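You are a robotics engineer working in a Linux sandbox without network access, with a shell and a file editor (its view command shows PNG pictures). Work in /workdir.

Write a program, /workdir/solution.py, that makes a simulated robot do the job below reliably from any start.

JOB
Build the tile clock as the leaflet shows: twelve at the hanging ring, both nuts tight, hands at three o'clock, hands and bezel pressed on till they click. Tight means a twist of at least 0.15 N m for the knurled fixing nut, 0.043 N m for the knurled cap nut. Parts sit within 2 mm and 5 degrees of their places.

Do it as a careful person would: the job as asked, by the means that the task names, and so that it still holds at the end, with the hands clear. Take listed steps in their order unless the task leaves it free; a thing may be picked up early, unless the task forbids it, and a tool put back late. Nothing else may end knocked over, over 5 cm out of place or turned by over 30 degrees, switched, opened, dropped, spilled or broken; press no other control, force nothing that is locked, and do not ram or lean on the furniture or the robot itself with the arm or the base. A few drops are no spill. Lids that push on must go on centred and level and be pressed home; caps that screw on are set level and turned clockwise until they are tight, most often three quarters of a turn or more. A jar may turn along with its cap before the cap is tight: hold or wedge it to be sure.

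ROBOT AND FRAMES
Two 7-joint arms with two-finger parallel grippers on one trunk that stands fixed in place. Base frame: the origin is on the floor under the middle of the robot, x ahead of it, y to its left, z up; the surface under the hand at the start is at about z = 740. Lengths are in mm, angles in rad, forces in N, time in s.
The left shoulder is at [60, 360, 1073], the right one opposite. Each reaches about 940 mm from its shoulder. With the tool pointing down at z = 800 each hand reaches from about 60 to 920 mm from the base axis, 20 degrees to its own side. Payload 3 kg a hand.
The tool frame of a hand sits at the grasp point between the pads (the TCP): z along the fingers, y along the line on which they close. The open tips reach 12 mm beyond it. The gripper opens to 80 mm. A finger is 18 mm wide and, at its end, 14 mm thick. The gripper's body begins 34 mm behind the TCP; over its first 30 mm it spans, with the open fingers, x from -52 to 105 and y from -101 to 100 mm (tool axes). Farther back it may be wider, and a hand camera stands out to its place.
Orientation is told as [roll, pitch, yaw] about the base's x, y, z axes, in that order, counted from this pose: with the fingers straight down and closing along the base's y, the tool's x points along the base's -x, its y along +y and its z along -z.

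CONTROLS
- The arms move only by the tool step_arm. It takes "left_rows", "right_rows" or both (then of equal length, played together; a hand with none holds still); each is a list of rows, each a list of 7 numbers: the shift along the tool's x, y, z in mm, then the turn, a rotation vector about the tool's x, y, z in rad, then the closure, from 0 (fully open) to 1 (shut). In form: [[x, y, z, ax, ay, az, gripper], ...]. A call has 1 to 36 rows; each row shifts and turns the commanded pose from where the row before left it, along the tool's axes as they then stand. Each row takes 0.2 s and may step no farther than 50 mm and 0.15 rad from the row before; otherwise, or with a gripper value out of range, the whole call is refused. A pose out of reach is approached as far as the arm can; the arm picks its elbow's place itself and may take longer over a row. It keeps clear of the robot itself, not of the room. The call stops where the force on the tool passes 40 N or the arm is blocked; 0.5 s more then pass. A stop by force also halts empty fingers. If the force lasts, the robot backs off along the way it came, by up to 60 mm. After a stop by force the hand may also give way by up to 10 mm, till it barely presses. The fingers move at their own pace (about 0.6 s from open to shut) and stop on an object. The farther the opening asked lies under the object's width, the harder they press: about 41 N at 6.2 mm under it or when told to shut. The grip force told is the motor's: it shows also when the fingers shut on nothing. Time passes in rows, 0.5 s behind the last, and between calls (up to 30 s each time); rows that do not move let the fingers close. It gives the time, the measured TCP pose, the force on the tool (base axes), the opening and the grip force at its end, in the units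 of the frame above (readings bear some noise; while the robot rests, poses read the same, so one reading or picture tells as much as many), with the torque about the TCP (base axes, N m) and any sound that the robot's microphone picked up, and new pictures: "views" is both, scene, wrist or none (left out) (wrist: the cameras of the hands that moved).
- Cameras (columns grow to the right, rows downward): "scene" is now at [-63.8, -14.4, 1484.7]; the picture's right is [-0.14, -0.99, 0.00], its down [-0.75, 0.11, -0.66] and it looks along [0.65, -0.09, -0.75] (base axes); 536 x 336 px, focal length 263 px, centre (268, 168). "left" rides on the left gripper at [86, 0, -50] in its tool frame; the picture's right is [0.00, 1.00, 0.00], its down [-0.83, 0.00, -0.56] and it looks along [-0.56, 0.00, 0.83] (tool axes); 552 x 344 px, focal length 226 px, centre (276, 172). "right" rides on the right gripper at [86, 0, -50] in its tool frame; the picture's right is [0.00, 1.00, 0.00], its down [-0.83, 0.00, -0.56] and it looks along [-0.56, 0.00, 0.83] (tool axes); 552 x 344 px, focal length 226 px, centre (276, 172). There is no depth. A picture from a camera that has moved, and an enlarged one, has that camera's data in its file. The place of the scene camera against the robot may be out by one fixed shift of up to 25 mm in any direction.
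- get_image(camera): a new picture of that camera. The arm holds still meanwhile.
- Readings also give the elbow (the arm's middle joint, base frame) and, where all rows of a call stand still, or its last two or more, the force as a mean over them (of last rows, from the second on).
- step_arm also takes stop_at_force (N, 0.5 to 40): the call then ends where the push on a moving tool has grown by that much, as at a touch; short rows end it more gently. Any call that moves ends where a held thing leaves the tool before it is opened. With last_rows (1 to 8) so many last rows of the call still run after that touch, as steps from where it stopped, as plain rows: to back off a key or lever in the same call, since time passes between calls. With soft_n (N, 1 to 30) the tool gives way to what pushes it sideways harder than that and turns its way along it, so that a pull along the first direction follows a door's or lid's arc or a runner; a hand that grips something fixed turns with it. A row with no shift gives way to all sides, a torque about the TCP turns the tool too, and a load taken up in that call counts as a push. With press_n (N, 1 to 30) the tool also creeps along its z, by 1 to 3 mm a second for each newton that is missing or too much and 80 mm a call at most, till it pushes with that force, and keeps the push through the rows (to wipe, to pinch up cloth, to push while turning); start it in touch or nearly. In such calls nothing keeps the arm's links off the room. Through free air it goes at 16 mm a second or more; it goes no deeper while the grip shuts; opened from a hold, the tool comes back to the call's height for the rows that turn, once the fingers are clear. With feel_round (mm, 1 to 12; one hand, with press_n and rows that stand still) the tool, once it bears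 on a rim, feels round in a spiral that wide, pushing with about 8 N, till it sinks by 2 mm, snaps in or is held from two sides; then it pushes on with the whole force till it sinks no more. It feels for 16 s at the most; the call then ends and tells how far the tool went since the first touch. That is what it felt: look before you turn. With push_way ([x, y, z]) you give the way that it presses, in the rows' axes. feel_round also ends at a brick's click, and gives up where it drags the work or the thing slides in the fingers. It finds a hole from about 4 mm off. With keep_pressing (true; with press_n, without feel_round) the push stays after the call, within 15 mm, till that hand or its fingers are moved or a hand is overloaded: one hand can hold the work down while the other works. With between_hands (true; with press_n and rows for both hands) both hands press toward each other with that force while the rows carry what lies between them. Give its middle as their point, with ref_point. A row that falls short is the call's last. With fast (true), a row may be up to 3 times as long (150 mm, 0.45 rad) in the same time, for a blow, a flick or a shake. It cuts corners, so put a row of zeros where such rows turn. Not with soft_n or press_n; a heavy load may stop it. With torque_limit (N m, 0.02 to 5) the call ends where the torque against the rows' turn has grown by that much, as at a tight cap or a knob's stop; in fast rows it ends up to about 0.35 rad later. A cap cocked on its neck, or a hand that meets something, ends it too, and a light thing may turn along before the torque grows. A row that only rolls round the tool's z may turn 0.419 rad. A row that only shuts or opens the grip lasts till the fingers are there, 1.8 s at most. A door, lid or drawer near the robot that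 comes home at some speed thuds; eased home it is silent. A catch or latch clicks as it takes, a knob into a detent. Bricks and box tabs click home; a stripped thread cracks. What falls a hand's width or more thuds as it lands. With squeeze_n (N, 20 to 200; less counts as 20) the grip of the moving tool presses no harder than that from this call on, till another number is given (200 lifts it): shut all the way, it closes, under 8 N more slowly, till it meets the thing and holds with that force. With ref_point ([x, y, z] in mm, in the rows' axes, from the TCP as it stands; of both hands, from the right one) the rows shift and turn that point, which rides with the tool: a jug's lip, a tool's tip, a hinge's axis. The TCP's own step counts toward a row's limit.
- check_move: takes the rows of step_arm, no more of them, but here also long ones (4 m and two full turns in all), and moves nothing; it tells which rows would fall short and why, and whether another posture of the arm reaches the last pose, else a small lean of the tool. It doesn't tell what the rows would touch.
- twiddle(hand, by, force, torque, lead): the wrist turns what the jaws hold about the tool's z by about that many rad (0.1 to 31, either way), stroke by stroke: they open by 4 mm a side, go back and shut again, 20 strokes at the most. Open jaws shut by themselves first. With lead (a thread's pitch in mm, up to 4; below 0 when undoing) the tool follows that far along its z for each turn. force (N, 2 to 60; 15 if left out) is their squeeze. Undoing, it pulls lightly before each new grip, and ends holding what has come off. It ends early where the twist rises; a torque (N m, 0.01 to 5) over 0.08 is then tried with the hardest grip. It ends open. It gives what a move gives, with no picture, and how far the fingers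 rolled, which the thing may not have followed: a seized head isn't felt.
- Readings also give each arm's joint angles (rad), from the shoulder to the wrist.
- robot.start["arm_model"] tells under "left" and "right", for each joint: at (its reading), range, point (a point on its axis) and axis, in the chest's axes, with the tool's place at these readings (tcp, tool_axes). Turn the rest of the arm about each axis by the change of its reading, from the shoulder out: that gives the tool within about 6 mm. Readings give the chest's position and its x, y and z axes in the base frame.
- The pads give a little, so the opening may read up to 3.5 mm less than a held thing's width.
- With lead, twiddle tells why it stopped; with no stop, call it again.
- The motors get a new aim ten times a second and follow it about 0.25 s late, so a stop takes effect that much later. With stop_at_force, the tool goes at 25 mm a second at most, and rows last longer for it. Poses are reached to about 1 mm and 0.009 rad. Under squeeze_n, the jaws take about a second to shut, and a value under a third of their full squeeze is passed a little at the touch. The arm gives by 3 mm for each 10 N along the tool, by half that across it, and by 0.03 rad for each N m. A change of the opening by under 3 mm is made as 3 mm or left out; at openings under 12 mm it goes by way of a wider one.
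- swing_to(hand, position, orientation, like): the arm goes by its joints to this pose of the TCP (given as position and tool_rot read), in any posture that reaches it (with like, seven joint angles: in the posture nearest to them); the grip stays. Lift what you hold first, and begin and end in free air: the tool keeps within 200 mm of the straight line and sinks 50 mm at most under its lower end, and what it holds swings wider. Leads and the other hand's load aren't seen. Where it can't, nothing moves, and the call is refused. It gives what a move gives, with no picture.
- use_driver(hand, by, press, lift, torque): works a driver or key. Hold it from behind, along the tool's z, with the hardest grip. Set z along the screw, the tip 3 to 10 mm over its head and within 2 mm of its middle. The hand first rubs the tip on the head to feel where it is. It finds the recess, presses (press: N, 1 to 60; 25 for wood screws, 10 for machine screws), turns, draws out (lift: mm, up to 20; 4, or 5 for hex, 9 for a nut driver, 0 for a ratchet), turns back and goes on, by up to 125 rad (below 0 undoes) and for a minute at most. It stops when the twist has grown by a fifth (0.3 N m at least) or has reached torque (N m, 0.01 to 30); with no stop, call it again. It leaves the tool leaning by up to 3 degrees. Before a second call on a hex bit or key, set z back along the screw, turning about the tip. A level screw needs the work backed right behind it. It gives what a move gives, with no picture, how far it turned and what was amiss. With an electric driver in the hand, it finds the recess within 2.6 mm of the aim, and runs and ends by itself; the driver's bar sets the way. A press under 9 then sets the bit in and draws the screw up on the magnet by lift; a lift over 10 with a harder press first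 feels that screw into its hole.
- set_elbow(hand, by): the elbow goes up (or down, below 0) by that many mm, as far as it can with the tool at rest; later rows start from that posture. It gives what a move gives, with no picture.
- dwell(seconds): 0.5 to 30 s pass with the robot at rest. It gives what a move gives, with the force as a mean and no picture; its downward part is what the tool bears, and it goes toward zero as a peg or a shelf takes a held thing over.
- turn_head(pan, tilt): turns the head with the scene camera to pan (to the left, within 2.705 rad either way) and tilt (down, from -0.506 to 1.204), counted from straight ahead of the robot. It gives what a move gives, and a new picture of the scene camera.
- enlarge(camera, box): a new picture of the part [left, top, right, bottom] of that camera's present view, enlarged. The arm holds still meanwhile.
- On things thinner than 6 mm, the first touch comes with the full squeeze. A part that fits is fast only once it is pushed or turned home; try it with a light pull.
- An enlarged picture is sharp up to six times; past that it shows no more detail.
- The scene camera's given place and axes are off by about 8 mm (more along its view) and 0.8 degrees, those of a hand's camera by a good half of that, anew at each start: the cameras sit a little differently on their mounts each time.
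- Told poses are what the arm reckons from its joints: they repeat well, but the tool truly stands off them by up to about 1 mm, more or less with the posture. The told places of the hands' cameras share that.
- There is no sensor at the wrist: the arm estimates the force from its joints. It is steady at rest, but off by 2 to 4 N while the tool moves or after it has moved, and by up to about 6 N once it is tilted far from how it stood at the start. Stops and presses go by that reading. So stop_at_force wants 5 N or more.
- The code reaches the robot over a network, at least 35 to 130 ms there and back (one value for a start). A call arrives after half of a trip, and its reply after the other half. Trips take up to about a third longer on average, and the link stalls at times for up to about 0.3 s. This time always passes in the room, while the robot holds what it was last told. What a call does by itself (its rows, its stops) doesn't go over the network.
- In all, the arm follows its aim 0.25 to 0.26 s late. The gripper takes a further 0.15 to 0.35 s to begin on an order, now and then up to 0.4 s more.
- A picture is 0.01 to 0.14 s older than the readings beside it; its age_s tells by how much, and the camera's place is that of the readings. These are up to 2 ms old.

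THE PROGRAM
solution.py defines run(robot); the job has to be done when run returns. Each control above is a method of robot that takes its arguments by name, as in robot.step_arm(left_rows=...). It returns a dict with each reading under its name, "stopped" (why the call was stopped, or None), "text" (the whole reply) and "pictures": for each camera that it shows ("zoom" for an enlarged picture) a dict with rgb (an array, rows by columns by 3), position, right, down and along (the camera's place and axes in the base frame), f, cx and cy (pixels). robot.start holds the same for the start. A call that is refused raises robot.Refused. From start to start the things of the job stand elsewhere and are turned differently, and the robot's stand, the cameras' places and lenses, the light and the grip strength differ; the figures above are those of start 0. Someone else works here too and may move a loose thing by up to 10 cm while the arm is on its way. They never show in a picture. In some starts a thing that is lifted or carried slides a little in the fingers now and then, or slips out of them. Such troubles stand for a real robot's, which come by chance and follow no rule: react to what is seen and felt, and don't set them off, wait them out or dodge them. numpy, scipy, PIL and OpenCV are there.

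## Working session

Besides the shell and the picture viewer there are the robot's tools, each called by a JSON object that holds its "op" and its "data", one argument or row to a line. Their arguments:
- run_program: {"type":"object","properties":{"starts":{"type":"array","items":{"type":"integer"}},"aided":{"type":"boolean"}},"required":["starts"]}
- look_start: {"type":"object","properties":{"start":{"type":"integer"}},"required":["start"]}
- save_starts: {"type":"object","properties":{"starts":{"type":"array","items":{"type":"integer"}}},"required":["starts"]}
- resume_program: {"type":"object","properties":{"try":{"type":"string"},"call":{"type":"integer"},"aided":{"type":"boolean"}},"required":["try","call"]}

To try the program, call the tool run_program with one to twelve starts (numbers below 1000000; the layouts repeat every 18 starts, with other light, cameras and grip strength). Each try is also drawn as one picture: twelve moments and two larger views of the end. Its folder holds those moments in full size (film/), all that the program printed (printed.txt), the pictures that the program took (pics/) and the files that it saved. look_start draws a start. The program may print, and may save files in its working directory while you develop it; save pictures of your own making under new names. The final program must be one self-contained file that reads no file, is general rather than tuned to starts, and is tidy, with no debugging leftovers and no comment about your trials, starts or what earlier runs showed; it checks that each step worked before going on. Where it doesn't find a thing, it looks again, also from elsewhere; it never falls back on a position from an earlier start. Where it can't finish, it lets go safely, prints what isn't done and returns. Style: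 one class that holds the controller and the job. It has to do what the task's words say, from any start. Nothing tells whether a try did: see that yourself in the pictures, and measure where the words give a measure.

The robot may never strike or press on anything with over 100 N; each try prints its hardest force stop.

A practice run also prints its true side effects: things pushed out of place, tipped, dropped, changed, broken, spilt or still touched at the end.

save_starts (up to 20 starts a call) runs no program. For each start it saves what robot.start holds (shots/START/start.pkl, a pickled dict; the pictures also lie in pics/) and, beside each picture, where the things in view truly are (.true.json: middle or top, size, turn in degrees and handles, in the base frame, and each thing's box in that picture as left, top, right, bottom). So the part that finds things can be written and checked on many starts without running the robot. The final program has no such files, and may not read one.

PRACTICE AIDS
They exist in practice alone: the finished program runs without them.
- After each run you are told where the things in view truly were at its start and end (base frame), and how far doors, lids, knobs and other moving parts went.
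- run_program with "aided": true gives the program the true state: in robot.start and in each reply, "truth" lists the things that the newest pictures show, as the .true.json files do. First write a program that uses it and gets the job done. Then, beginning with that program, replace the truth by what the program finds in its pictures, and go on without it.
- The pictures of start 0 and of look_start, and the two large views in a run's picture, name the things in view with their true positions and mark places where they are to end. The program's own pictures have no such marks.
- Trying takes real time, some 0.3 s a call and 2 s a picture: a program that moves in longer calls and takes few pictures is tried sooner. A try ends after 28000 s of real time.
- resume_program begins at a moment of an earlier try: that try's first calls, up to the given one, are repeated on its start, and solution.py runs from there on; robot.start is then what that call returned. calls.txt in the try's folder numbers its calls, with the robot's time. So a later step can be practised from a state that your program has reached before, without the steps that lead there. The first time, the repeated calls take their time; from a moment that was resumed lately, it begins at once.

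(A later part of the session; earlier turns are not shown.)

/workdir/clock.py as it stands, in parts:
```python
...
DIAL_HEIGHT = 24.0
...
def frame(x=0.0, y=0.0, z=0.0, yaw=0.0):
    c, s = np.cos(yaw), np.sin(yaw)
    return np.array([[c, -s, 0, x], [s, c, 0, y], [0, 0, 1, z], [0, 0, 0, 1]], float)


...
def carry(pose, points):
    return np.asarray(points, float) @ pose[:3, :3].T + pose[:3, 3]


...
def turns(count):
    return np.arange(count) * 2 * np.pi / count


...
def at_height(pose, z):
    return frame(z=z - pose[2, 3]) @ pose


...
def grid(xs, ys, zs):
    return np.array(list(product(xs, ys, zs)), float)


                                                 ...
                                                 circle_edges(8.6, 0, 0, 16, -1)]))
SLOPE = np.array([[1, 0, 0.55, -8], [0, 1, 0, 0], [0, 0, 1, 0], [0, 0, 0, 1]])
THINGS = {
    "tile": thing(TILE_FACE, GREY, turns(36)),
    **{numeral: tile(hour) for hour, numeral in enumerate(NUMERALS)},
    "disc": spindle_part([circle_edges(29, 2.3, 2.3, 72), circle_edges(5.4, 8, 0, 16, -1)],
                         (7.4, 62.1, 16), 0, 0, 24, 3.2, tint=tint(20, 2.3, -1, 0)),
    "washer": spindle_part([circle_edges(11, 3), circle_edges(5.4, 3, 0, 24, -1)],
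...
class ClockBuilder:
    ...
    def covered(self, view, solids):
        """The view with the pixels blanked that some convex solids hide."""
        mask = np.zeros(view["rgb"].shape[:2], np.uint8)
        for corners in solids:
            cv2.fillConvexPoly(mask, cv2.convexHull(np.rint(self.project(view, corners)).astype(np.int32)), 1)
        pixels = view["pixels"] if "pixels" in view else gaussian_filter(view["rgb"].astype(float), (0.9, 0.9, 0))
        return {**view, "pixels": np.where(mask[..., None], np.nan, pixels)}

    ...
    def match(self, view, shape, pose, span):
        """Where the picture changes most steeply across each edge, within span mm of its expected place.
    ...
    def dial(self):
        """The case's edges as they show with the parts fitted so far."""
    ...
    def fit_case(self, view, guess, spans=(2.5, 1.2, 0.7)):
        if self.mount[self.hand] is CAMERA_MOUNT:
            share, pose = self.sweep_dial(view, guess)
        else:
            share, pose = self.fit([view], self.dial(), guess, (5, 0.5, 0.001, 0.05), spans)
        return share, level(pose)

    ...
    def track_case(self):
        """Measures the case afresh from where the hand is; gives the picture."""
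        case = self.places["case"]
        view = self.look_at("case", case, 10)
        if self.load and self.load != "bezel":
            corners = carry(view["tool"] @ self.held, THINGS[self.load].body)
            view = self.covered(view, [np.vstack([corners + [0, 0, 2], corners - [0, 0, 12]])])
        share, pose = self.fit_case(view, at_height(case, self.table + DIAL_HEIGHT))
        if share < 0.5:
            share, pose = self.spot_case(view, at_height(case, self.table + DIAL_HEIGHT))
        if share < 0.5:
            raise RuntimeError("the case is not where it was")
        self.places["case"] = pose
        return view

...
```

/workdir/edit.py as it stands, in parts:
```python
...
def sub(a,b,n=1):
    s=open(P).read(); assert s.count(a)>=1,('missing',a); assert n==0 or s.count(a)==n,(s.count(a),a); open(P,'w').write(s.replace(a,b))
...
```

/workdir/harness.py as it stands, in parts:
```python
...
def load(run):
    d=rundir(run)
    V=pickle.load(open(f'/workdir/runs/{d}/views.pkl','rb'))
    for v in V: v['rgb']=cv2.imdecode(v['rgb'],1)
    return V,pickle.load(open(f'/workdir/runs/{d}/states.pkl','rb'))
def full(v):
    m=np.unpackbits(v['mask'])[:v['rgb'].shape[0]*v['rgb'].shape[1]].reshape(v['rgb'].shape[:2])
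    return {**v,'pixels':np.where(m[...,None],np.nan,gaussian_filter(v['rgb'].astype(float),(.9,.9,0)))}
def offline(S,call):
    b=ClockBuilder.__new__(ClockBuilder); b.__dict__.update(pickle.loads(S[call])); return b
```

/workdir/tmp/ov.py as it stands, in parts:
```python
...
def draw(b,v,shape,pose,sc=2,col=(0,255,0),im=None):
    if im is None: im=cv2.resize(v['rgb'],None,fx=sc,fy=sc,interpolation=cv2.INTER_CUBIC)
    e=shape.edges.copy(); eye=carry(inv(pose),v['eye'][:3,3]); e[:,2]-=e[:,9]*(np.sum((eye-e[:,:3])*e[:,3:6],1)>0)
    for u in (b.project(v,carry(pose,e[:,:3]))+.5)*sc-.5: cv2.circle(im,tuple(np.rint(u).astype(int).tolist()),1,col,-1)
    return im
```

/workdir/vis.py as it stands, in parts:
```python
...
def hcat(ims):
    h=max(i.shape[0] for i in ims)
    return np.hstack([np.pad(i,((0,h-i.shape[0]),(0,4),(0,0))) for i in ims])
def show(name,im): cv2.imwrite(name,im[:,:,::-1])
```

```bash
cd /workdir; sed -n 800,1200p clock.py
```

```text
    def riders(self, name):
        """The things that move when one is pushed over the table."""
        if name == "board":
            return [part for part in ON_BOARD if part in self.places
                    and apart(self.places[part], self.places[name] @ THINGS[part].rest) < 5]
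        return list(self.fitted) if name == "case" else []

    def room(self, name):
        """A function that tells how far a thing at some pose would lie from all the others."""
        others = cKDTree(self.obstacles([name, *self.riders(name)])[:, :2])
        return lambda pose: others.query(carry(pose, THINGS[name].body)[:, :2])[0].min()

    def slide_goal(self, name, strain, farthest):
        """The near spot of least strain to which a thing can be pushed in a straight line."""
        start, room = self.places[name], self.room(name)
        least, options = min(room(start) - 0.5, 10), []
        for yaw in turns(16):
            for length in np.arange(10, farthest + 1, 10):
                spot = frame(length * np.cos(yaw), length * np.sin(yaw)) @ start
                if room(spot) < least:
                    break
                options.append((strain(spot) + length / 40, spot))
        cost, spot = min(options, key=lambda option: option[0], default=(np.inf, None))
        if cost == np.inf:
            raise RuntimeError(f"there is nowhere to push the {name}")
        return spot

    def slide(self, name, spot):
        """Drags a thing over the table: the case by its spindle, a flat thing under the shut fingertips."""
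        start, riders, opening = self.places[name], self.riders(name), 24 * (name == "case")
        around = self.obstacles([name, *riders])
        near = around if name == "case" else self.obstacles([name])
        options = []
        for hand, yaw, lean in product(HANDS, turns(16), (0, 0.15, 0.3)):
            touch = frame(*THINGS[name].handle) @ upright(0, 0, 0, yaw, lean) @ frame(-9 * (lean > 0), 0, -FINGERTIP)
            options.append((self.strain(hand, start @ touch, opening, near) + lean
                            + self.strain(hand, spot @ touch, opening, around), hand, touch))
        strain, hand, touch = min(options, key=lambda option: option[0])
        if strain == np.inf:
            raise RuntimeError(f"no hand gets at the {name}")
        self.use(hand)
        self.jaws(opening)
        self.travel(at_height(start @ touch, self.table + HOVER))
        pose = self.glance(name)[1]
        if self.lower(frame(z=-4 * (name != "case")) @ level(pose) @ touch) > 7:
            raise RuntimeError(f"something is in the way over the {name}")
        self.jaws(0)
        shift = frame(*(spot[:2, 3] - pose[:2, 3]))
        self.places.update({other: shift @ self.places[other] for other in [name, *riders] if other in self.places})
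        pressed = frame(z=-3.5 * (name != "case")) @ self.tool()
        self.go(pressed, shift @ pressed, step=6)
        self.jaws(opening)
        self.rise()
        self.glance(name)

    def glance(self, name):
        """Checks from where the hand is that a thing lies where it was last seen; gives the picture and its pose."""
        if name == "case":
            return self.track_case(), self.places[name]
        view = self.look_at(name, self.places[name], 15)
        share, pose = self.spot(view, name, self.places[name], 15)
        if share < 0.5 or self.identify(view, name, pose) != name:
            raise RuntimeError(f"the {name} is not where it was")
        self.note(name, pose)
        return view, pose

    def note(self, name, pose):
        if name == "board":
            parts = self.riders(name) if name in self.places else ON_BOARD
            self.places.update({part: pose @ THINGS[part].rest for part in parts})
        self.places[name] = pose

    def spare_reach(self, case):
        """How much reach is left at the farthest of the work that remains on a case at some pose."""
        spare = [self.reach(self.nearer_hand(self.places["board"]), case @ upright(0, 0, 25))]
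        spare += [max(self.reach(hand, case @ THINGS[name].seat @ THINGS[name].grips[0]) for hand in HANDS)
                  for name in NUMERALS if name not in self.fitted]
        return min(spare)

    def draw_case_near(self):
        if self.spare_reach(self.places["case"]) < 3:
            self.slide("case", self.slide_goal("case", lambda spot: 0 if self.spare_reach(spot) > 15 else np.inf, 200))

    def free_spots(self, name):
        room = self.room(name)
        spots = [frame(x, y, self.table) for x in range(340, 700, 60) for y in range(-360, 200, 60)]
        return [spot @ frame(yaw=yaw) for spot in spots if room(spot) > 40 and apart(spot, self.places["case"]) > 110
                for yaw in (turns(1) if THINGS[name].round else turns(8))]

    def bring(self, name):
        """Gets a part to where one hand can both take and fit it: by pushing it or by setting it down elsewhere."""
        pose, seat = self.places[name], self.seat(name)
        if name in self.riders("board"):
            rest = THINGS[name].rest
            self.slide("board", self.slide_goal("board", lambda spot: self.plan(name, spot @ rest, seat).strain, 40))
        elif self.plan(name, pose, pose).strain == np.inf:
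            self.slide(name, self.slide_goal(name, lambda spot: min(
                self.plan(name, spot, seat).strain, self.plan(name, spot, spot).strain + 3), 160))
        else:
            plans = [(self.plan(name, pose, spot), self.plan(name, spot, seat)) for spot in self.free_spots(name)]
            first, second = min(plans, key=lambda pair: pair[0].strain + pair[1].strain)
            if first.strain + second.strain == np.inf:
                raise RuntimeError(f"there is nowhere to set the {name} down")
            self.use(first.hand)
            self.pick(name, first.grip)
            self.set_down(first.end)

    def set_down(self, pose):
        goal = pose @ inv(self.held)
        self.convey(goal)
        self.lower(frame(z=-2) @ goal)
        self.release()
        self.rise()

    def holds(self, name):
        return abs(self.opening() - THINGS[name].width + 1) < 3

    def pick(self, name, grip):
        part, pose = THINGS[name], self.places[name]
        self.jaws(part.width + 10)
        self.travel(at_height(resting(pose) @ grip, self.table + HOVER))
        high, pose = self.glance(name)
        if self.lower(frame(z=part.rise) @ resting(pose) @ grip) > 3:
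            raise RuntimeError(f"something is in the way over the {name}")
        low = self.look_at(name, pose, 4)
        turn = 0.001 if part.round else 0.03
        share, pose = surest([self.fit([high, low], part, pose, (2, 0.4, 0.005, turn), (1.5, 0.7)),
                              self.fit([high, low], part, pose, (4, 4, 0.03, turn))], 0.1)
        if share < 0.5:
            raise RuntimeError(f"the {name} is not where it was")
        self.places[name] = pose
        if self.lower(resting(pose) @ grip) > 3:
            raise RuntimeError(f"something is in the way beside the {name}")
        self.settle(resting(pose) @ grip)
        self.jaws(0)
        if not self.holds(name):
            raise RuntimeError(f"the grip on the {name} is wrong")
        self.load, self.held = name, inv(self.tool()) @ pose
        self.held[1, 3] = inv(grip)[1, 3]
        self.go(frame(z=part.rise) @ self.tool(), step=8)

    def check_load(self):
        """Measures how the part sits in the fingers now; if it has slid, then most likely downward."""
        part = THINGS[self.load]
        if not self.holds(self.load):
            raise RuntimeError(f"the {self.load} is out of the fingers")
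        view = self.look_at(self.load, frame(z=-2) @ self.tool() @ self.held, 8)
        pose, turn = view["tool"] @ self.held, 0.001 if part.round else 0.02
        fits = [self.fit([view], part, frame(z=-drop) @ pose, (0.4, 3, 0.01, turn), (2, 1, 0.6)) for drop in (0, 3, 6)]
        if max(share for share, _ in fits) < 0.4:
            fits.append(self.spot(view, self.load, pose, 10, astray=True))
        share, pose = surest(fits, 0.1)
        if share < 0.4:
            raise RuntimeError(f"the {self.load} has shifted in the fingers")
        self.held = inv(view["tool"]) @ pose

    def release(self):
        self.jaws(THINGS[self.load].width + 7)
        self.places[self.load] = self.tool() @ self.held
        self.load = None

    def offer(self, seat):
        """Lowers the held part toward a seat in the case until it bears there or on its catch."""
        part = THINGS[self.load]
        bearing = part.catch + (5 if self.load == "bezel" else 1.7)

        def gap():
            return (self.tool() @ self.held)[2, 3] - (self.places["case"] @ seat)[2, 3]

        for attempt in range(3):
            self.convey(self.places["case"] @ seat @ inv(self.held))
            self.track_case()
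            self.check_load()
            above = self.places["case"] @ frame(z=part.entry + 1.5) @ seat @ inv(self.held)
            if self.lower(above) < 6:
                self.settle(above, self.held[:3, 3])
                self.sink(gap() + 2)
            if gap() > bearing:
                self.check_load()
            if bearing < gap() < part.entry + 3:
                self.stay(4, press_n=8, feel_round=2 + attempt)
            if gap() < bearing:
                return
        raise RuntimeError(f"the {self.load} does not go in")

    def measure(self, name):
        """Looks for a part on its seat or above it; tells whether it shows there, and notes its pose."""
        part = THINGS[name]
        self.rise()
        self.track_case()
        seat, lifts = self.seat(name), np.arange(0, part.entry + 1, 3)
        view = self.look(np.vstack([carry(frame(z=lift) @ seat, part.edges[:, :3]) for lift in lifts]), 6)
        shape = thing(np.vstack([TILE_FACE, part.marks]), GREY, part.yaws) if name in NUMERALS else part
        slack = (0.4, 2, 0.01) if name in ON_BOARD else (1, 1, 0.02)
        fits = [self.fit([view], shape, frame(z=lift) @ seat, (*slack, 0.001 if part.round else 0.05), (2, 1, 0.6))
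                for lift in lifts]
        share, pose = surest([(share * (self.identify(view, name, pose) == name), pose) for share, pose in fits])
        if share > 0.35:
            self.places[name] = pose
        return share > 0.35

    def sits(self, name, height):
        """Whether a part was last seen true to its seat, and no higher above it than given."""
        off = inv(self.seat(name)) @ self.places[name]
        return (apart(off, frame()) < 1.8 and -3 < off[2, 3] < height + 1.8 and tilt(off) < 0.04
                and (THINGS[name].round or abs(heading(off)) < 0.05))

    def confirm(self, name, height):
        if not (self.measure(name) and self.sits(name, height)):
            raise RuntimeError(f"the {name} does not sit right")

    def screw(self, name):
        """Runs a nut down the whole of its thread, then turns it on with a firm grip until the fingers slip on it."""
        part, thread, seat = THINGS[name], THINGS[name].thread, self.seat(name)
        lead, start = thread.pitch / (2 * np.pi), min(self.places[name][2, 3] - seat[2, 3], part.catch)

        def take_up(height):
            yaw = self.bearing(self.hand, seat) - SIDE[self.hand] * np.pi / 4 + 1.2
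            goal = upright(*seat[:2, 3], seat[2, 3] + max(height, 0) + part.grips[0][2, 3], yaw)
            if self.tool()[2, 3] > goal[2, 3] + 20:
                self.travel(at_height(goal, self.table + HOVER))
                self.lower(goal)
            self.go(goal, step=10)
            self.settle(goal)

        self.jaws(part.width + 10)
        rolled = 0.0
        for _ in range(8):
            take_up(start - lead * rolled)
            reply = self.act("twiddle", hand=self.hand, by=7.4, lead=thread.pitch, force=thread.squeeze, torque=thread.torque)
            self.closure[self.hand] = 1 - self.opening() / 80
            rolled += reply["fingers rolled"]
            if reply["stopped"] and rolled > part.catch / lead - 2:
                break
        take_up(0)
        self.jaws(0, thread.last_squeeze)
        gripped = self.holds(name)
        self.play([[0, 0, 0, 0, 0, 0.08]] * 32)
        self.jaws(part.width + 10)
        if not gripped or rolled < part.catch / lead - 2 and start > part.catch - 1:
            raise RuntimeError(f"the {name} has not run down its thread")

    def touches(self, name):
        """Where and how wide the fingertips bear on a part to push it straight down: on both sides of the spindle."""
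        top = frame(*carry(self.seat(name), (0, 0, THINGS[name].top + FINGERTIP)))
        if name != "bezel":
            return {self.hand: top @ upright(0, 0, 0, heading(self.seat(name) @ self.grip_for(name)))}, 8.5
        around = self.obstacles([name, "case", *self.fitted])
        pairs = [{hand: top @ frame(yaw=yaw) @ upright(0, 95 * SIDE[hand], 0, -SIDE[hand] * np.pi / 2) for hand in HANDS}
                 for yaw in np.linspace(-0.5, 0.5, 11)]
        return min(pairs, key=lambda pair: sum(self.strain(hand, pair[hand], 0, around) for hand in HANDS)), 0

    def grip_for(self, name):
        return min(THINGS[name].grips, key=lambda grip: abs(self.wrist_turn(self.hand, self.seat(name) @ grip)))

    def press(self, name):
        """Pushes a part down harder and harder until it snaps home."""
        touches, opening = self.touches(name)
        for self.hand in sorted(touches, key=lambda hand: hand != self.hand):
            touch = touches[self.hand]
            clear = frame(z=THINGS[name].entry + 2) @ touch
            self.jaws(opening)
            self.travel(at_height(touch, self.table + HOVER))
            self.lower(clear)
            self.settle(clear)
            self.lower(touch)
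        for force in (12, 18, 24, 30):
            if not self.snapped:
                self.act("step_arm", press_n=force, **{hand + "_rows": [[0] * 6 + [self.closure[hand]]] * 6 for hand in touches})
        self.rise()
        self.use(self.hand)
        if not self.snapped:
            raise RuntimeError(f"the {name} has not snapped home")

    def fetch(self, name):
        """Takes a part to its seat and lets it go there."""
        self.draw_case_near()
        for _ in range(3):
            plan = self.plan(name, self.places[name], self.seat(name))
            if plan.strain < np.inf:
                break
            self.bring(name)
        else:
            raise RuntimeError(f"no hand can both take and fit the {name}")
        seat = inv(self.places["case"]) @ plan.end
        self.use(plan.hand)
        self.pick(name, plan.grip)
        self.offer(seat)
        self.release()

    def install(self, name):
        part = THINGS[name]
        if not self.sits(name, part.catch):
            self.fetch(name)
            self.confirm(name, part.catch)
        if hasattr(part, "thread"):
            self.screw(name)
        elif part.catch and not self.snapped:
            self.press(name)
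        if part.catch:
            self.confirm(name, 0)
        self.fitted[name] = inv(self.places["case"]) @ self.places.pop(name)

    # ---------------------------------------------------------------- the job

    def let_go(self):
        """Frees the working hand, setting down what it still holds, and lifts both hands."""
        self.stay(4)
        if self.load and self.opening() > 3:
            spot = min(self.free_spots(self.load), key=lambda spot: apart(spot, self.tool()))
            self.set_down(frame(*spot[:3, 3], heading(self.tool() @ self.held)))
        elif self.load:
            self.places[self.load], self.load = self.tool() @ self.held, None
        self.jaws(min(self.opening() + 7, 80))
        for self.hand in (OTHER[self.hand], self.hand):
            self.rise()

    def recover(self, name):
        """After a mishap: finds the case and the part afresh."""
        self.let_go()
        if name in ON_BOARD:
            self.seek("board")
        self.seek("case")
        if name in self.places and apart(self.places[name], self.seat(name)) < 20:
            self.travel(self.viewpoint(self.seat(name), 0, 0, 90, 130))
            if self.measure(name):
                return
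        self.seek(name)

    def survey(self):
        if "case" in self.find(["case", "leaflet"]):
            raise RuntimeError("the case is nowhere to be seen")
        for hand in HANDS[::-1]:
            self.use(hand)
            self.calibrate()
        self.find(["leaflet", "wall", "board", "bezel", *NUMERALS])
        self.surveyed = True

    def complete(self, name):
        """Tries a step until it is done, six times at the most; tells whether it is."""
        self.snapped = False
        for attempt in range(6):
            try:
                if not self.surveyed:
                    self.survey()
                if attempt or name not in self.places:
                    self.recover(name)
                self.install(name)
                return True
            except Exception as trouble:
                print(f"{name}: {trouble}")
        return False

    def withdraw(self):
        for step in (self.let_go, self.park, lambda: self.use(self.hand)):
            try:
                step()
            except Exception as trouble:
                print(f"withdrawing: {trouble}")

    def build(self):
        for name in STEPS:
            if name not in self.fitted and not self.complete(name):
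                break
        self.withdraw()
        undone = [name for name in STEPS if name not in self.fitted]
        print("Not done: " + ", ".join(undone) if undone else "The clock is built.")


def run(robot):
    ClockBuilder(robot).build()
```

```bash
cd /workdir; cat harness.py; cat tmp/rs.sh; cat tmp/lg.sh; cat tmp/seg.sh; cat edit.py; cat tmp/sv.py; cat tmp/ov.py; cat tmp/x.py; cat tmp/tl.sh
```

```text
"""dev harness: traces ClockBuilder, saves state per call and views"""
import sys,os,time,pickle,traceback,functools,importlib,json
sys.path.insert(0,'/workdir')
import clock
from clock import *
np.set_printoptions(precision=2,suppress=True,linewidth=200)
def u6(P):
    x=untwist(P); x[3:]=np.degrees(x[3:]); return x
def p6(P):
    if P[2,2]<0: P=P@FINGERS_DOWN
    t=np.degrees(untwist(inv(level(P))@P)[3:5])
    return '(%.1f %.1f %.1f|%.1f|%.1f %.1f)'%(*P[:3,3],np.degrees(heading(P)),*t)
def fmt(a):
    if isinstance(a,np.ndarray) and a.shape==(4,4): return p6(a)
    if isinstance(a,(float,np.floating)): return '%.2f'%a
    if isinstance(a,dict): return 'v%s'%a['id'] if 'id' in a else '{..}'
    if isinstance(a,(list,tuple)): return '['+' '.join(map(fmt,a[:20]))+']'
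    if isinstance(a,SimpleNamespace): return next((k for k,v in THINGS.items() if v is a),'shape')
    if isinstance(a,np.ndarray): return str(a) if a.size<7 else 'arr'
    return str(a)
STATE=('lens','mount','closure','hand','table','snaps','places','fitted','load','held')
QUIET={'act','tool','opening','shoulder','bearing','wrist_turn','reach','obstacles','clearance','strain','between','play','stay','move','go','look','look_at','covered','project','sample','search','match','misses','softened','dial','viewpoint','fit_case','use','park','rise','jaws','ground','holding','seat','riders','room','note','spare_reach','free_spots','draw_case_near','everything','posture','swing','nearer_hand','bezel_is_on','holds','grip_for','touches','complete'}
class Traced(ClockBuilder):
    def __init__(self,robot,resume=None):
        self.calls=0; self.depth=0; self.views=[]; self.t0=time.time(); self.states={}
        if resume:
            d,n=resume; d=rundir(d)
            S=pickle.load(open(f'/workdir/runs/{d}/states.pkl','rb'))
            robot.start=dict(robot.start); robot.start['pictures']=S['lens']
        ClockBuilder.__init__(self,robot)
        if resume:
            self.__dict__.update(pickle.loads(S[n])); self.calls=n
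            self.surveyed='board' in self.places
            if 'table' in self.__dict__: t=self.__dict__.pop('table'); self.heights={'left':t,'right':t+1}
    def say(self,*a): print(' '*self.depth+' '.join(map(fmt,a)))
    def act(self,control,**args):
        self.states[self.calls]=pickle.dumps({k:v for k,v in self.__dict__.items() if k not in ('robot','now','lens','views','states','calls','depth','t0')})
        r=ClockBuilder.act(self,control,**args); self.calls+=1
        extra={k:v for k,v in args.items() if k not in('left_rows','right_rows','box','camera','hand','squeeze_n')}
        if r.get('stopped') or r.get('heard') or control=='twiddle' or 'press_n' in extra:
            self.say(f'#{self.calls}',control,str(extra),self.tool(),'F',str(self.now[self.hand+'_contact_force']),'w',self.opening(),'|',str(r.get('stopped'))[:110].replace('stopped in ',''),'| heard',r.get('heard'),r.get('fingers rolled',''))
        return r
    def look(self,*a,**k):
        v=ClockBuilder.look(self,*a,**k); v['id']=len(self.views); v['call']=self.calls
        self.views.append({**{k:x for k,x in v.items() if k!='pixels'},'mask':np.packbits(np.isnan(v['pixels'][...,0])),'hand':self.hand,'opening':self.opening()}); return v
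    def save(self):
        self.states[self.calls]=pickle.dumps({k:v for k,v in self.__dict__.items() if k not in ('robot','now','lens','views','states','calls','depth','t0')})
        pickle.dump({**self.states,'lens':self.lens},open('states.pkl','wb'))
        pickle.dump([{**v,'rgb':cv2.imencode('.png',v['rgb'])[1]} for v in self.views],open('views.pkl','wb'))
def traced(name):
    f=getattr(ClockBuilder,name)
    @functools.wraps(f)
    def g(self,*a,**k):
        leaf=name in('fit','identify','sits','lower','settle','plan','travel')
        if not leaf and name not in('spot','spot_case'): self.say(f'#{self.calls} t{self.now["clock"]:.0f} r{time.time()-self.t0:.0f}',self.hand[0].upper(),name,*a)
        self.depth+=1
        try: r=f(self,*a,**k)
        except Exception as e:
            if not getattr(e,'told',0):
                self.say('!!',name,e,self.tool(),str(self.now[self.hand+'_joint angles']),'' if type(e) is RuntimeError else 'BUG? '+repr(e)+str([(f.name,f.lineno) for f in traceback.extract_tb(e.__traceback__)][-4:])); e.told=1
            raise
        finally: self.depth-=1
        if name=='fit': self.say('fit',a[0],a[1],r[0],r[1],'d',inv(a[2])@r[1])
        elif name in('settle','travel'): self.say(name,self.tool(),'err',str(self.tool()[:3,3]-a[0][:3,3]),'q',str(np.array(self.now[self.hand+'_joint angles'])))
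        elif name=='plan':
            if sys._getframe(1).f_code.co_name=='fetch': self.say('plan',r.strain,r.hand,r.grip)
        elif name=='sits': self.say('sits',a[0],r,inv(self.seat(a[0]))@self.places[a[0]])
        elif name=='identify':
            if sys._getframe(1).f_code.co_name!='measure': self.say(name,a[0],r)
        elif leaf: self.say(name,*a[:1],'->',r)
        elif r is not None and not isinstance(r,dict) and name not in('spot','glance','spot_case'): self.say(' ->',r)
        if name in('pick','check_load'): self.say(' held',FINGERS_DOWN@self.held,'w',self.opening(),self.now[self.hand+'_grasp_force'])
        if name=='calibrate': self.say(' mount',str(u6(inv(CAMERA_MOUNT)@self.mount[self.hand])),self.places['case'])
        return r
    return g
for n,f in list(vars(ClockBuilder).items()):
    if callable(f) and not n.startswith('_') and n not in QUIET and not isinstance(f,staticmethod): setattr(Traced,n,traced(n))
def main(robot,job=lambda b:b.build(),resume=None):
    out=sys.stdout; sys.stdout=open('log.txt','w',buffering=1)
    b=Traced(robot,resume)
    try: job(b)
    except Exception as e: print('EXC',repr(e),[(f.name,f.lineno) for f in traceback.extract_tb(e.__traceback__) if 'harness' not in f.filename])
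    finally:
        b.save(); print('END calls',b.calls,'views',len(b.views),'real',round(time.time()-b.t0),'fitted',len(b.fitted))
        sys.stdout=out; print('fitted',len(b.fitted),'calls',b.calls,'real',round(time.time()-b.t0))
def rundir(run):
    if '_' in run and 'start' not in run: run=run.replace('_','_start')
    L=sorted(os.listdir('/workdir/runs'))
    return run if run in L else [x for x in L if x.startswith(run)][-1]
def load(run):
    d=rundir(run)
    V=pickle.load(open(f'/workdir/runs/{d}/views.pkl','rb'))
    for v in V: v['rgb']=cv2.imdecode(v['rgb'],1)
    return V,pickle.load(open(f'/workdir/runs/{d}/states.pkl','rb'))
def full(v):
    m=np.unpackbits(v['mask'])[:v['rgb'].shape[0]*v['rgb'].shape[1]].reshape(v['rgb'].shape[:2])
    return {**v,'pixels':np.where(m[...,None],np.nan,gaussian_filter(v['rgb'].astype(float),(.9,.9,0)))}
def offline(S,call):
    b=ClockBuilder.__new__(ClockBuilder); b.__dict__.update(pickle.loads(S[call])); return b
# rs.sh [run call]: write the dev solution.py (resume or from scratch)
cd /workdir
if [ -n "$1" ]; then r=",resume=('$1',$2)"; fi
printf "import sys; sys.path.insert(0,'/workdir')\nfrom harness import *\ndef run(robot): main(robot$r)\n" > solution.py
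python3 -c "import harness"
# brief log: lg.sh [run prefix] [width]
for d in $(ls -d /workdir/runs/${1}* | tail -${3:-1}); do echo "== $d"
grep -E 'EXC|mount|install|step_arm|twiddle|sits|!!|Error|END|slide |recover|set_down|^[a-zA-Z]' $d/log.txt | grep -v 'recognise\|as much as was asked.*heard None' | awk '/sits/{if(p!~/install/)print; p=$0; next}{print; p=$0}' | sed -e 's/| heard None *$//' -e "s/step_arm {'stop_at_force': 7}/stop/" -e 's/row [0-9]* (\(left\|right\) hand): //' -e 's/^ *//' -e "s/twiddle {.*}/twiddle/" -e 's/ F \[[^]]*\]//' | cut -c1-${2:-150} | awk '/^sits/{printf " %s",$0; next} {printf "\n%s",$0}'; echo; done
# seg.sh run fromcall tocall : detailed log between two call numbers
r=$(echo $1 | sed -E 's/_([0-9])/_start\1/'); d=/workdir/runs/$r; [ -d $d ] || d=$(ls -d /workdir/runs/${r}* | tail -1)
awk -v a=$2 -v b=$3 '{if(match($0,/#[0-9]+/)) c=substr($0,RSTART+1,RLENGTH-1)+0} c>=a&&c<=b' $d/log.txt | grep -v 'travel (\|read v\|release\|fetch\|track_case$\|check_load$\|glance\|sink\|sweep_dial' | sed -e 's/ q \[.*//' -e 's/| row [0-9]* ([a-z]* hand): the force on the tool changed by as much as was asked.*| heard/|/' -e "s/step_arm {'stop_at_force': 7}/stop/" -e 's/^ *//' -e 's/ d (.*//' | uniq | cut -c1-${4:-140}
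"""helpers for editing clock.py: sub(old,new), method(name,text) replaces a method, after(name,text) inserts"""
import re
P='/workdir/clock.py'
def sub(a,b,n=1):
    s=open(P).read(); assert s.count(a)>=1,('missing',a); assert n==0 or s.count(a)==n,(s.count(a),a); open(P,'w').write(s.replace(a,b))
def span(s,name):
    m=re.search(r'(    @staticmethod\n)?    def '+name+r'\(',s); assert m,name
    e=re.search(r'\n\n(    def |    @|    # ---|\ndef )',s[m.end():]); return m.start(),m.end()+e.start()+1
def method(name,text):
    s=open(P).read(); a,b=span(s,name); t=text.strip('\n')
    open(P,'w').write(s[:a]+(t+'\n' if t else '')+s[b+(0 if t else 1):])
def after(name,text):
    s=open(P).read(); a,b=span(s,name); open(P,'w').write(s[:b]+'\n'+text.strip('\n')+'\n'+s[b:])
import sys; sys.path.insert(0,'/workdir')
from harness import *
from vis import hcat,show
V,_=load('' if len(sys.argv)<2 or sys.argv[1]=='-' else sys.argv[1])
if len(sys.argv)>2: V=eval('V['+sys.argv[2]+']') if ':' in sys.argv[2] else [V[int(i)] for i in sys.argv[2].split(',')]
n=int(sys.argv[3]) if len(sys.argv)>3 else 4
w=1480//n if n>2 else 700
S=[cv2.putText(cv2.resize(v['rgb'],(w,w*344//552),interpolation=cv2.INTER_AREA),str(v['id']),(3,14),0,.5,(0,255,0),1) for v in V]
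while len(S)%n: S.append(S[0]*0)
show('/workdir/tmp/a.png',np.vstack([hcat(S[i:i+n]) for i in range(0,len(S),n)]))
import sys; sys.path.insert(0,'/workdir')
from harness import *
from vis import hcat,show
def draw(b,v,shape,pose,sc=2,col=(0,255,0),im=None):
    if im is None: im=cv2.resize(v['rgb'],None,fx=sc,fy=sc,interpolation=cv2.INTER_CUBIC)
    e=shape.edges.copy(); eye=carry(inv(pose),v['eye'][:3,3]); e[:,2]-=e[:,9]*(np.sum((eye-e[:,:3])*e[:,3:6],1)>0)
    for u in (b.project(v,carry(pose,e[:,:3]))+.5)*sc-.5: cv2.circle(im,tuple(np.rint(u).astype(int).tolist()),1,col,-1)
    return im
from harness import *
def truth(b,pts=None,m=2,words=('bezel',)):
    got={}
    class P:
        def __getattr__(s,n):
            def f(**k):
                r=getattr(R,n)(**k); got['r']=r; return r
            return f
    R=b.robot; b.robot=P()
    try: b.look(pts,m)
    finally: b.robot=R
    T=got['r'].get('truth',[])
    print('truth n',len(T),[{k:v for k,v in t.items() if k not in('box','size')} for t in T if any(w in t['name'] for w in words)])
d=$(ls -d /workdir/runs/${1}* | tail -1)
sed -e "s/'name': //g" -e "s/, 'tilt'[^}]*//g" -e "s/round walnut clock //" -e "s/knurled //" -e "s/'centre': //g" -e 's/truth n [0-9]*//' -e "s/'yaw': //g" $d/log.txt | cut -c1-${2:-220}
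```

```bash
cd /workdir; bash tmp/seg.sh 040_5 487 560 150 | head -70
```

```text
#487 t756 r759 L install bezel
sits bezel False (66.8 -453.5 -19.0|6.0|-0.1 -0.2)
plan 0.65 right (-47.5 82.3 20.0|30.0|0.0 0.0)
#491 t763 r763 R pick bezel (-47.5 82.3 20.0|30.0|0.0 0.0)
fit [v143] bezel 0.89 (630.1 -530.3 740.9|0.0|-0.0 -0.2)
fit [v143] bezel 0.89 (630.1 -530.3 740.9|-0.0|-0.0 -0.2)
identify v143 bezel
lower (582.6 -448.0 774.9|30.0|0.0 0.0) -> 0.33
fit [v143 v144] bezel 0.89 (630.0 -530.2 740.8|-0.0|-0.1 -0.2)
fit [v143 v144] bezel 0.89 (630.0 -530.2 740.8|-0.0|-0.2 -0.2)
lower (582.5 -447.9 760.8|30.0|0.0 0.0) -> -0.02
settle (582.1 -448.1 760.7|30.0|0.0 -0.2) err [-0.4  -0.17 -0.12]
held (0.7 -95.0 -19.8|-29.9|-0.2 -0.1) w 17.10 43.00
#501 t776 r771 R offer (-0.0 -0.0 -4.0|60.0|0.0 0.0)
#501 t776 r771 R convey (516.7 -64.6 779.5|83.9|0.2 -0.1)
fit [v145] shape 0.49 (611.0 -74.7 764.2|-5.9|0.0 0.0)
fit [v145] case 0.71 (611.1 -74.7 764.6|-6.0|0.2 -0.5)
fit [v145] shape 0.47 (610.9 -74.7 764.3|-5.8|-0.0 0.0)
fit [v145] shape 0.29 (610.9 -74.9 765.2|-8.4|0.0 -0.0)
fit [v145] shape 0.47 (611.0 -74.8 764.3|-5.9|0.0 0.0)
!! track_case the case is not where it was (516.8 -64.4 825.3|83.7|0.3 0.3) [0.272, 0.428, 0.286, 2.229, -0.239, 0.522, -0.717] 
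bezel: the case is not where it was
#503 t781 r779 R recover bezel
#503 t781 r779 R let_go
#504 t784 r781 R set_down (340.0 -60.0 739.9|53.8|0.0 0.0)
#504 t784 r781 R convey (245.6 -50.3 760.1|83.7|0.2 -0.1)
#506 stop (245.3 -49.7 760.5|83.7|-0.1 -0.2) F [0.7, -0.6, -2.4] w 17.10 | None 
lower (245.6 -50.3 758.1|83.7|0.2 -0.1) -> 2.44
#509 t794 r790 R seek case
#513 t801 r793 R scan [case] False
#514 t801 r793 R recognise case (608.4 -73.4 763.9|-0.0|0.0 0.0) False
fit [v147] case 0.82 (611.3 -73.8 763.6|0.0|-0.0 0.0)
fit [v147] shape 0.86 (611.3 -73.7 763.6|-5.9|-0.0 0.0)
identify v147 case
-> case
-> []
#515 t801 r795 R seek bezel
#518 t806 r797 R scan [bezel] True
#519 t806 r798 R recognise bezel (339.9 -58.5 739.9|-0.0|0.0 0.0) True
fit [v149] bezel 0.92 (339.4 -59.1 740.2|0.0|0.2 -0.0)
identify v149 bezel
-> bezel
-> []
#520 t806 r798 R install bezel
sits bezel False (-271.9 -13.4 -19.4|5.9|0.2 -0.0)
plan 0.75 left (-89.3 -32.5 20.0|-70.0|0.0 0.0)
#523 t810 r800 L pick bezel (-89.3 -32.5 20.0|-70.0|0.0 0.0)
fit [v150] bezel 0.92 (339.6 -59.3 740.6|-0.0|0.0 -0.1)
fit [v150] bezel 0.91 (339.6 -59.3 740.6|-0.0|-0.0 -0.1)
identify v150 bezel
lower (250.3 -91.8 774.6|-70.0|0.0 0.0) -> -1.24
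fit [v150 v151] bezel 0.88 (339.6 -59.3 740.7|-0.0|0.0 -0.1)
lower (250.3 -91.8 760.7|-70.0|0.0 0.0) -> 0.61
settle (250.5 -91.8 761.3|-70.4|0.2 -0.1) err [ 0.17 -0.04  0.61]
held (-1.0 95.0 -19.6|70.5|-0.0 0.1) w 16.00 42.90
#534 t825 r808 L offer (-0.0 -0.0 -4.0|-20.0|0.0 0.0)
#534 t825 r808 L convey (516.7 -64.2 779.0|-96.4|0.1 0.0)
fit [v152] shape 0.41 (611.5 -74.8 763.6|-6.1|0.0 -0.0)
fit [v152] case 0.67 (611.5 -74.8 764.1|-5.9|-0.2 -0.4)
fit [v152] shape 0.42 (611.4 -74.8 763.7|-6.2|0.0 0.0)
fit [v152] shape 0.34 (611.4 -74.7 764.3|-6.8|-0.0 -0.0)
fit [v152] shape 0.43 (611.4 -74.8 763.7|-6.0|0.0 0.0)
!! track_case the case is not where it was (516.5 -63.8 828.6|-96.1|0.3 -0.2) [0.682, 0.569, 0.068, 1.939, -0.063, 0.632, -0.888] 
bezel: the case is not where it was
#536 t830 r813 L recover bezel
#536 t830 r813 L let_go
#537 t832 r815 L set_down (340.0 -60.0 739.5|-25.6|0.0 0.0)
#537 t832 r815 L convey (245.4 -50.9 759.0|-96.1|0.1 0.0)
#539 stop (245.0 -51.0 760.0|-96.0|0.2 -0.1) F [-1.1, 0.9, -2.7] w 16.00 | None 
lower (245.4 -50.9 757.0|-96.1|0.1 0.0) -> 3.01
```

```bash
cd /workdir; python3 tmp/sv.py 040_5 145,152 2
```

```text
(no output)
```

View /workdir/tmp/a.png

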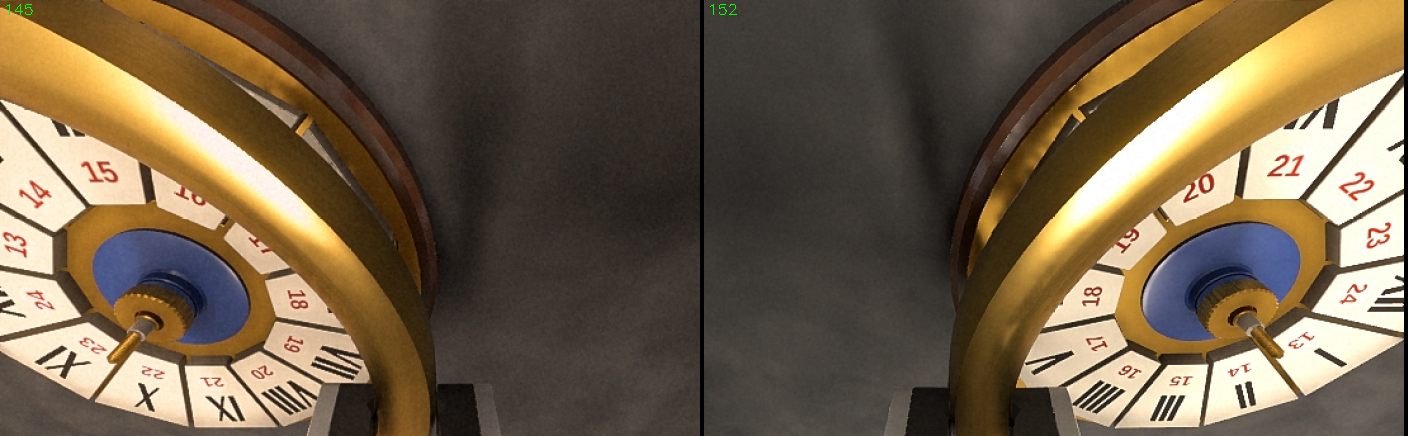

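```bash
cd /workdir; cat > tmp/e.py <<'E'
import sys; sys.path.insert(0,'/workdir')
from edit import *
sub('''        if self.load and self.load != "bezel":
            corners = carry(view["tool"] @ self.held, THINGS[self.load].body)
            view = self.covered(view, [np.vstack([corners + [0, 0, 2], corners - [0, 0, 12]])])
''','''        if self.load:
            body = THINGS[self.load].body
            solids = BEZEL_PIECES if self.load == "bezel" else [np.vstack([body + [0, 0, 2], body - [0, 0, 12]])]
            view = self.covered(view, carry(view["tool"] @ self.held, solids))
''')
sub('''SLOPE = np.array(''','''BEZEL_PIECES = [carry(frame(yaw=yaw), grid((84, 105), (-10, 10), (-3, 18))) for yaw in turns(36)]
SLOPE = np.array(''')
E
python3 tmp/e.py; cat > tmp/t1.py <<'E'
import sys; sys.path.insert(0,'/workdir')
from tmp.ov import *
ims=[]
for run in ('040_3','040_4','040_5'):
    V,S=load(run)
    for v in V:
        b=offline(S,v['call']-1)
        if b.load=='bezel':
            view=full(v); view=b.covered(view,carry(view['tool']@b.held,BEZEL_PIECES))
            r=b.fit_case(view,at_height(b.places['case'],b.table+DIAL_HEIGHT))
            m=b.match(view,b.dial(),r[1],0.7)
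            print(run,v['id'],v['call'],fmt(list(r)),p6(b.places['case']),m.shown,len(b.dial().edges))
            if len(ims)<2:
                im=np.nan_to_num(view['pixels']).astype(np.uint8); ims.append(draw(b,{**view,'rgb':im},b.dial(),r[1],1.3))
show('tmp/a.png',hcat(ims))
E
python3 tmp/t1.py
```

```text
040_3 188 698 [0.61 (627.3 -83.3 763.5|1.3|0.0 0.0)] (628.0 -83.0 763.0|1.6|0.0 0.0) 132 316
040_3 195 732 [0.57 (627.4 -83.1 763.5|1.4|0.0 0.0)] (628.6 -82.8 764.7|1.6|0.0 0.0) 139 316
040_3 202 766 [0.10 (626.8 -87.2 763.8|2.6|0.0 0.0)] (627.6 -83.3 763.9|1.8|0.0 0.0) 127 316
040_3 211 811 [0.59 (675.6 -113.0 763.5|1.3|0.0 0.0)] (676.0 -112.4 763.3|1.7|0.0 0.0) 134 316
040_3 218 838 [0.57 (675.5 -112.4 763.5|1.2|0.0 0.0)] (676.6 -112.7 764.0|1.6|0.0 0.0) 137 316
040_3 225 864 [0.60 (675.4 -112.4 763.4|1.2|0.0 0.0)] (675.1 -112.4 763.3|1.7|0.0 0.0) 133 316
040_4 148 571 [0.59 (649.2 -48.2 763.8|2.2|0.0 0.0)] (648.3 -48.1 763.2|1.2|0.0 0.0) 90 316
040_4 155 606 [0.56 (649.0 -47.6 763.6|1.7|0.0 0.0)] (648.8 -47.6 763.6|1.6|0.0 0.0) 90 316
040_4 168 665 [0.62 (721.5 -63.6 763.6|-6.1|0.0 0.0)] (721.0 -63.1 763.3|-6.6|0.0 0.0) 90 316
040_4 175 694 [0.64 (721.4 -63.7 763.6|-6.3|0.0 0.0)] (721.0 -63.8 763.2|-6.7|0.0 0.0) 91 316
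040_5 145 503 [0.72 (610.9 -74.6 764.1|-6.0|0.0 0.0)] (611.2 -74.1 763.4|-6.0|0.0 0.0) 109 316
040_5 152 536 [0.70 (611.7 -74.6 763.5|-6.2|0.0 0.0)] (611.3 -73.7 763.6|-5.9|0.0 0.0) 103 316
040_5 159 574 [0.65 (611.6 -74.5 763.4|-6.2|0.0 0.0)] (611.1 -73.8 763.7|-5.9|0.0 0.0) 104 316
040_5 169 617 [0.65 (611.3 -74.6 763.5|-6.2|0.0 0.0)] (610.9 -73.8 763.8|-5.9|0.0 0.0) 100 316
040_5 176 652 [0.67 (611.3 -74.7 763.4|-6.3|0.0 0.0)] (611.1 -73.9 763.4|-5.9|0.0 0.0) 98 316
040_5 183 688 [0.66 (611.3 -74.8 763.6|-6.1|0.0 0.0)] (611.0 -74.0 763.8|-5.9|0.0 0.0) 104 316
```

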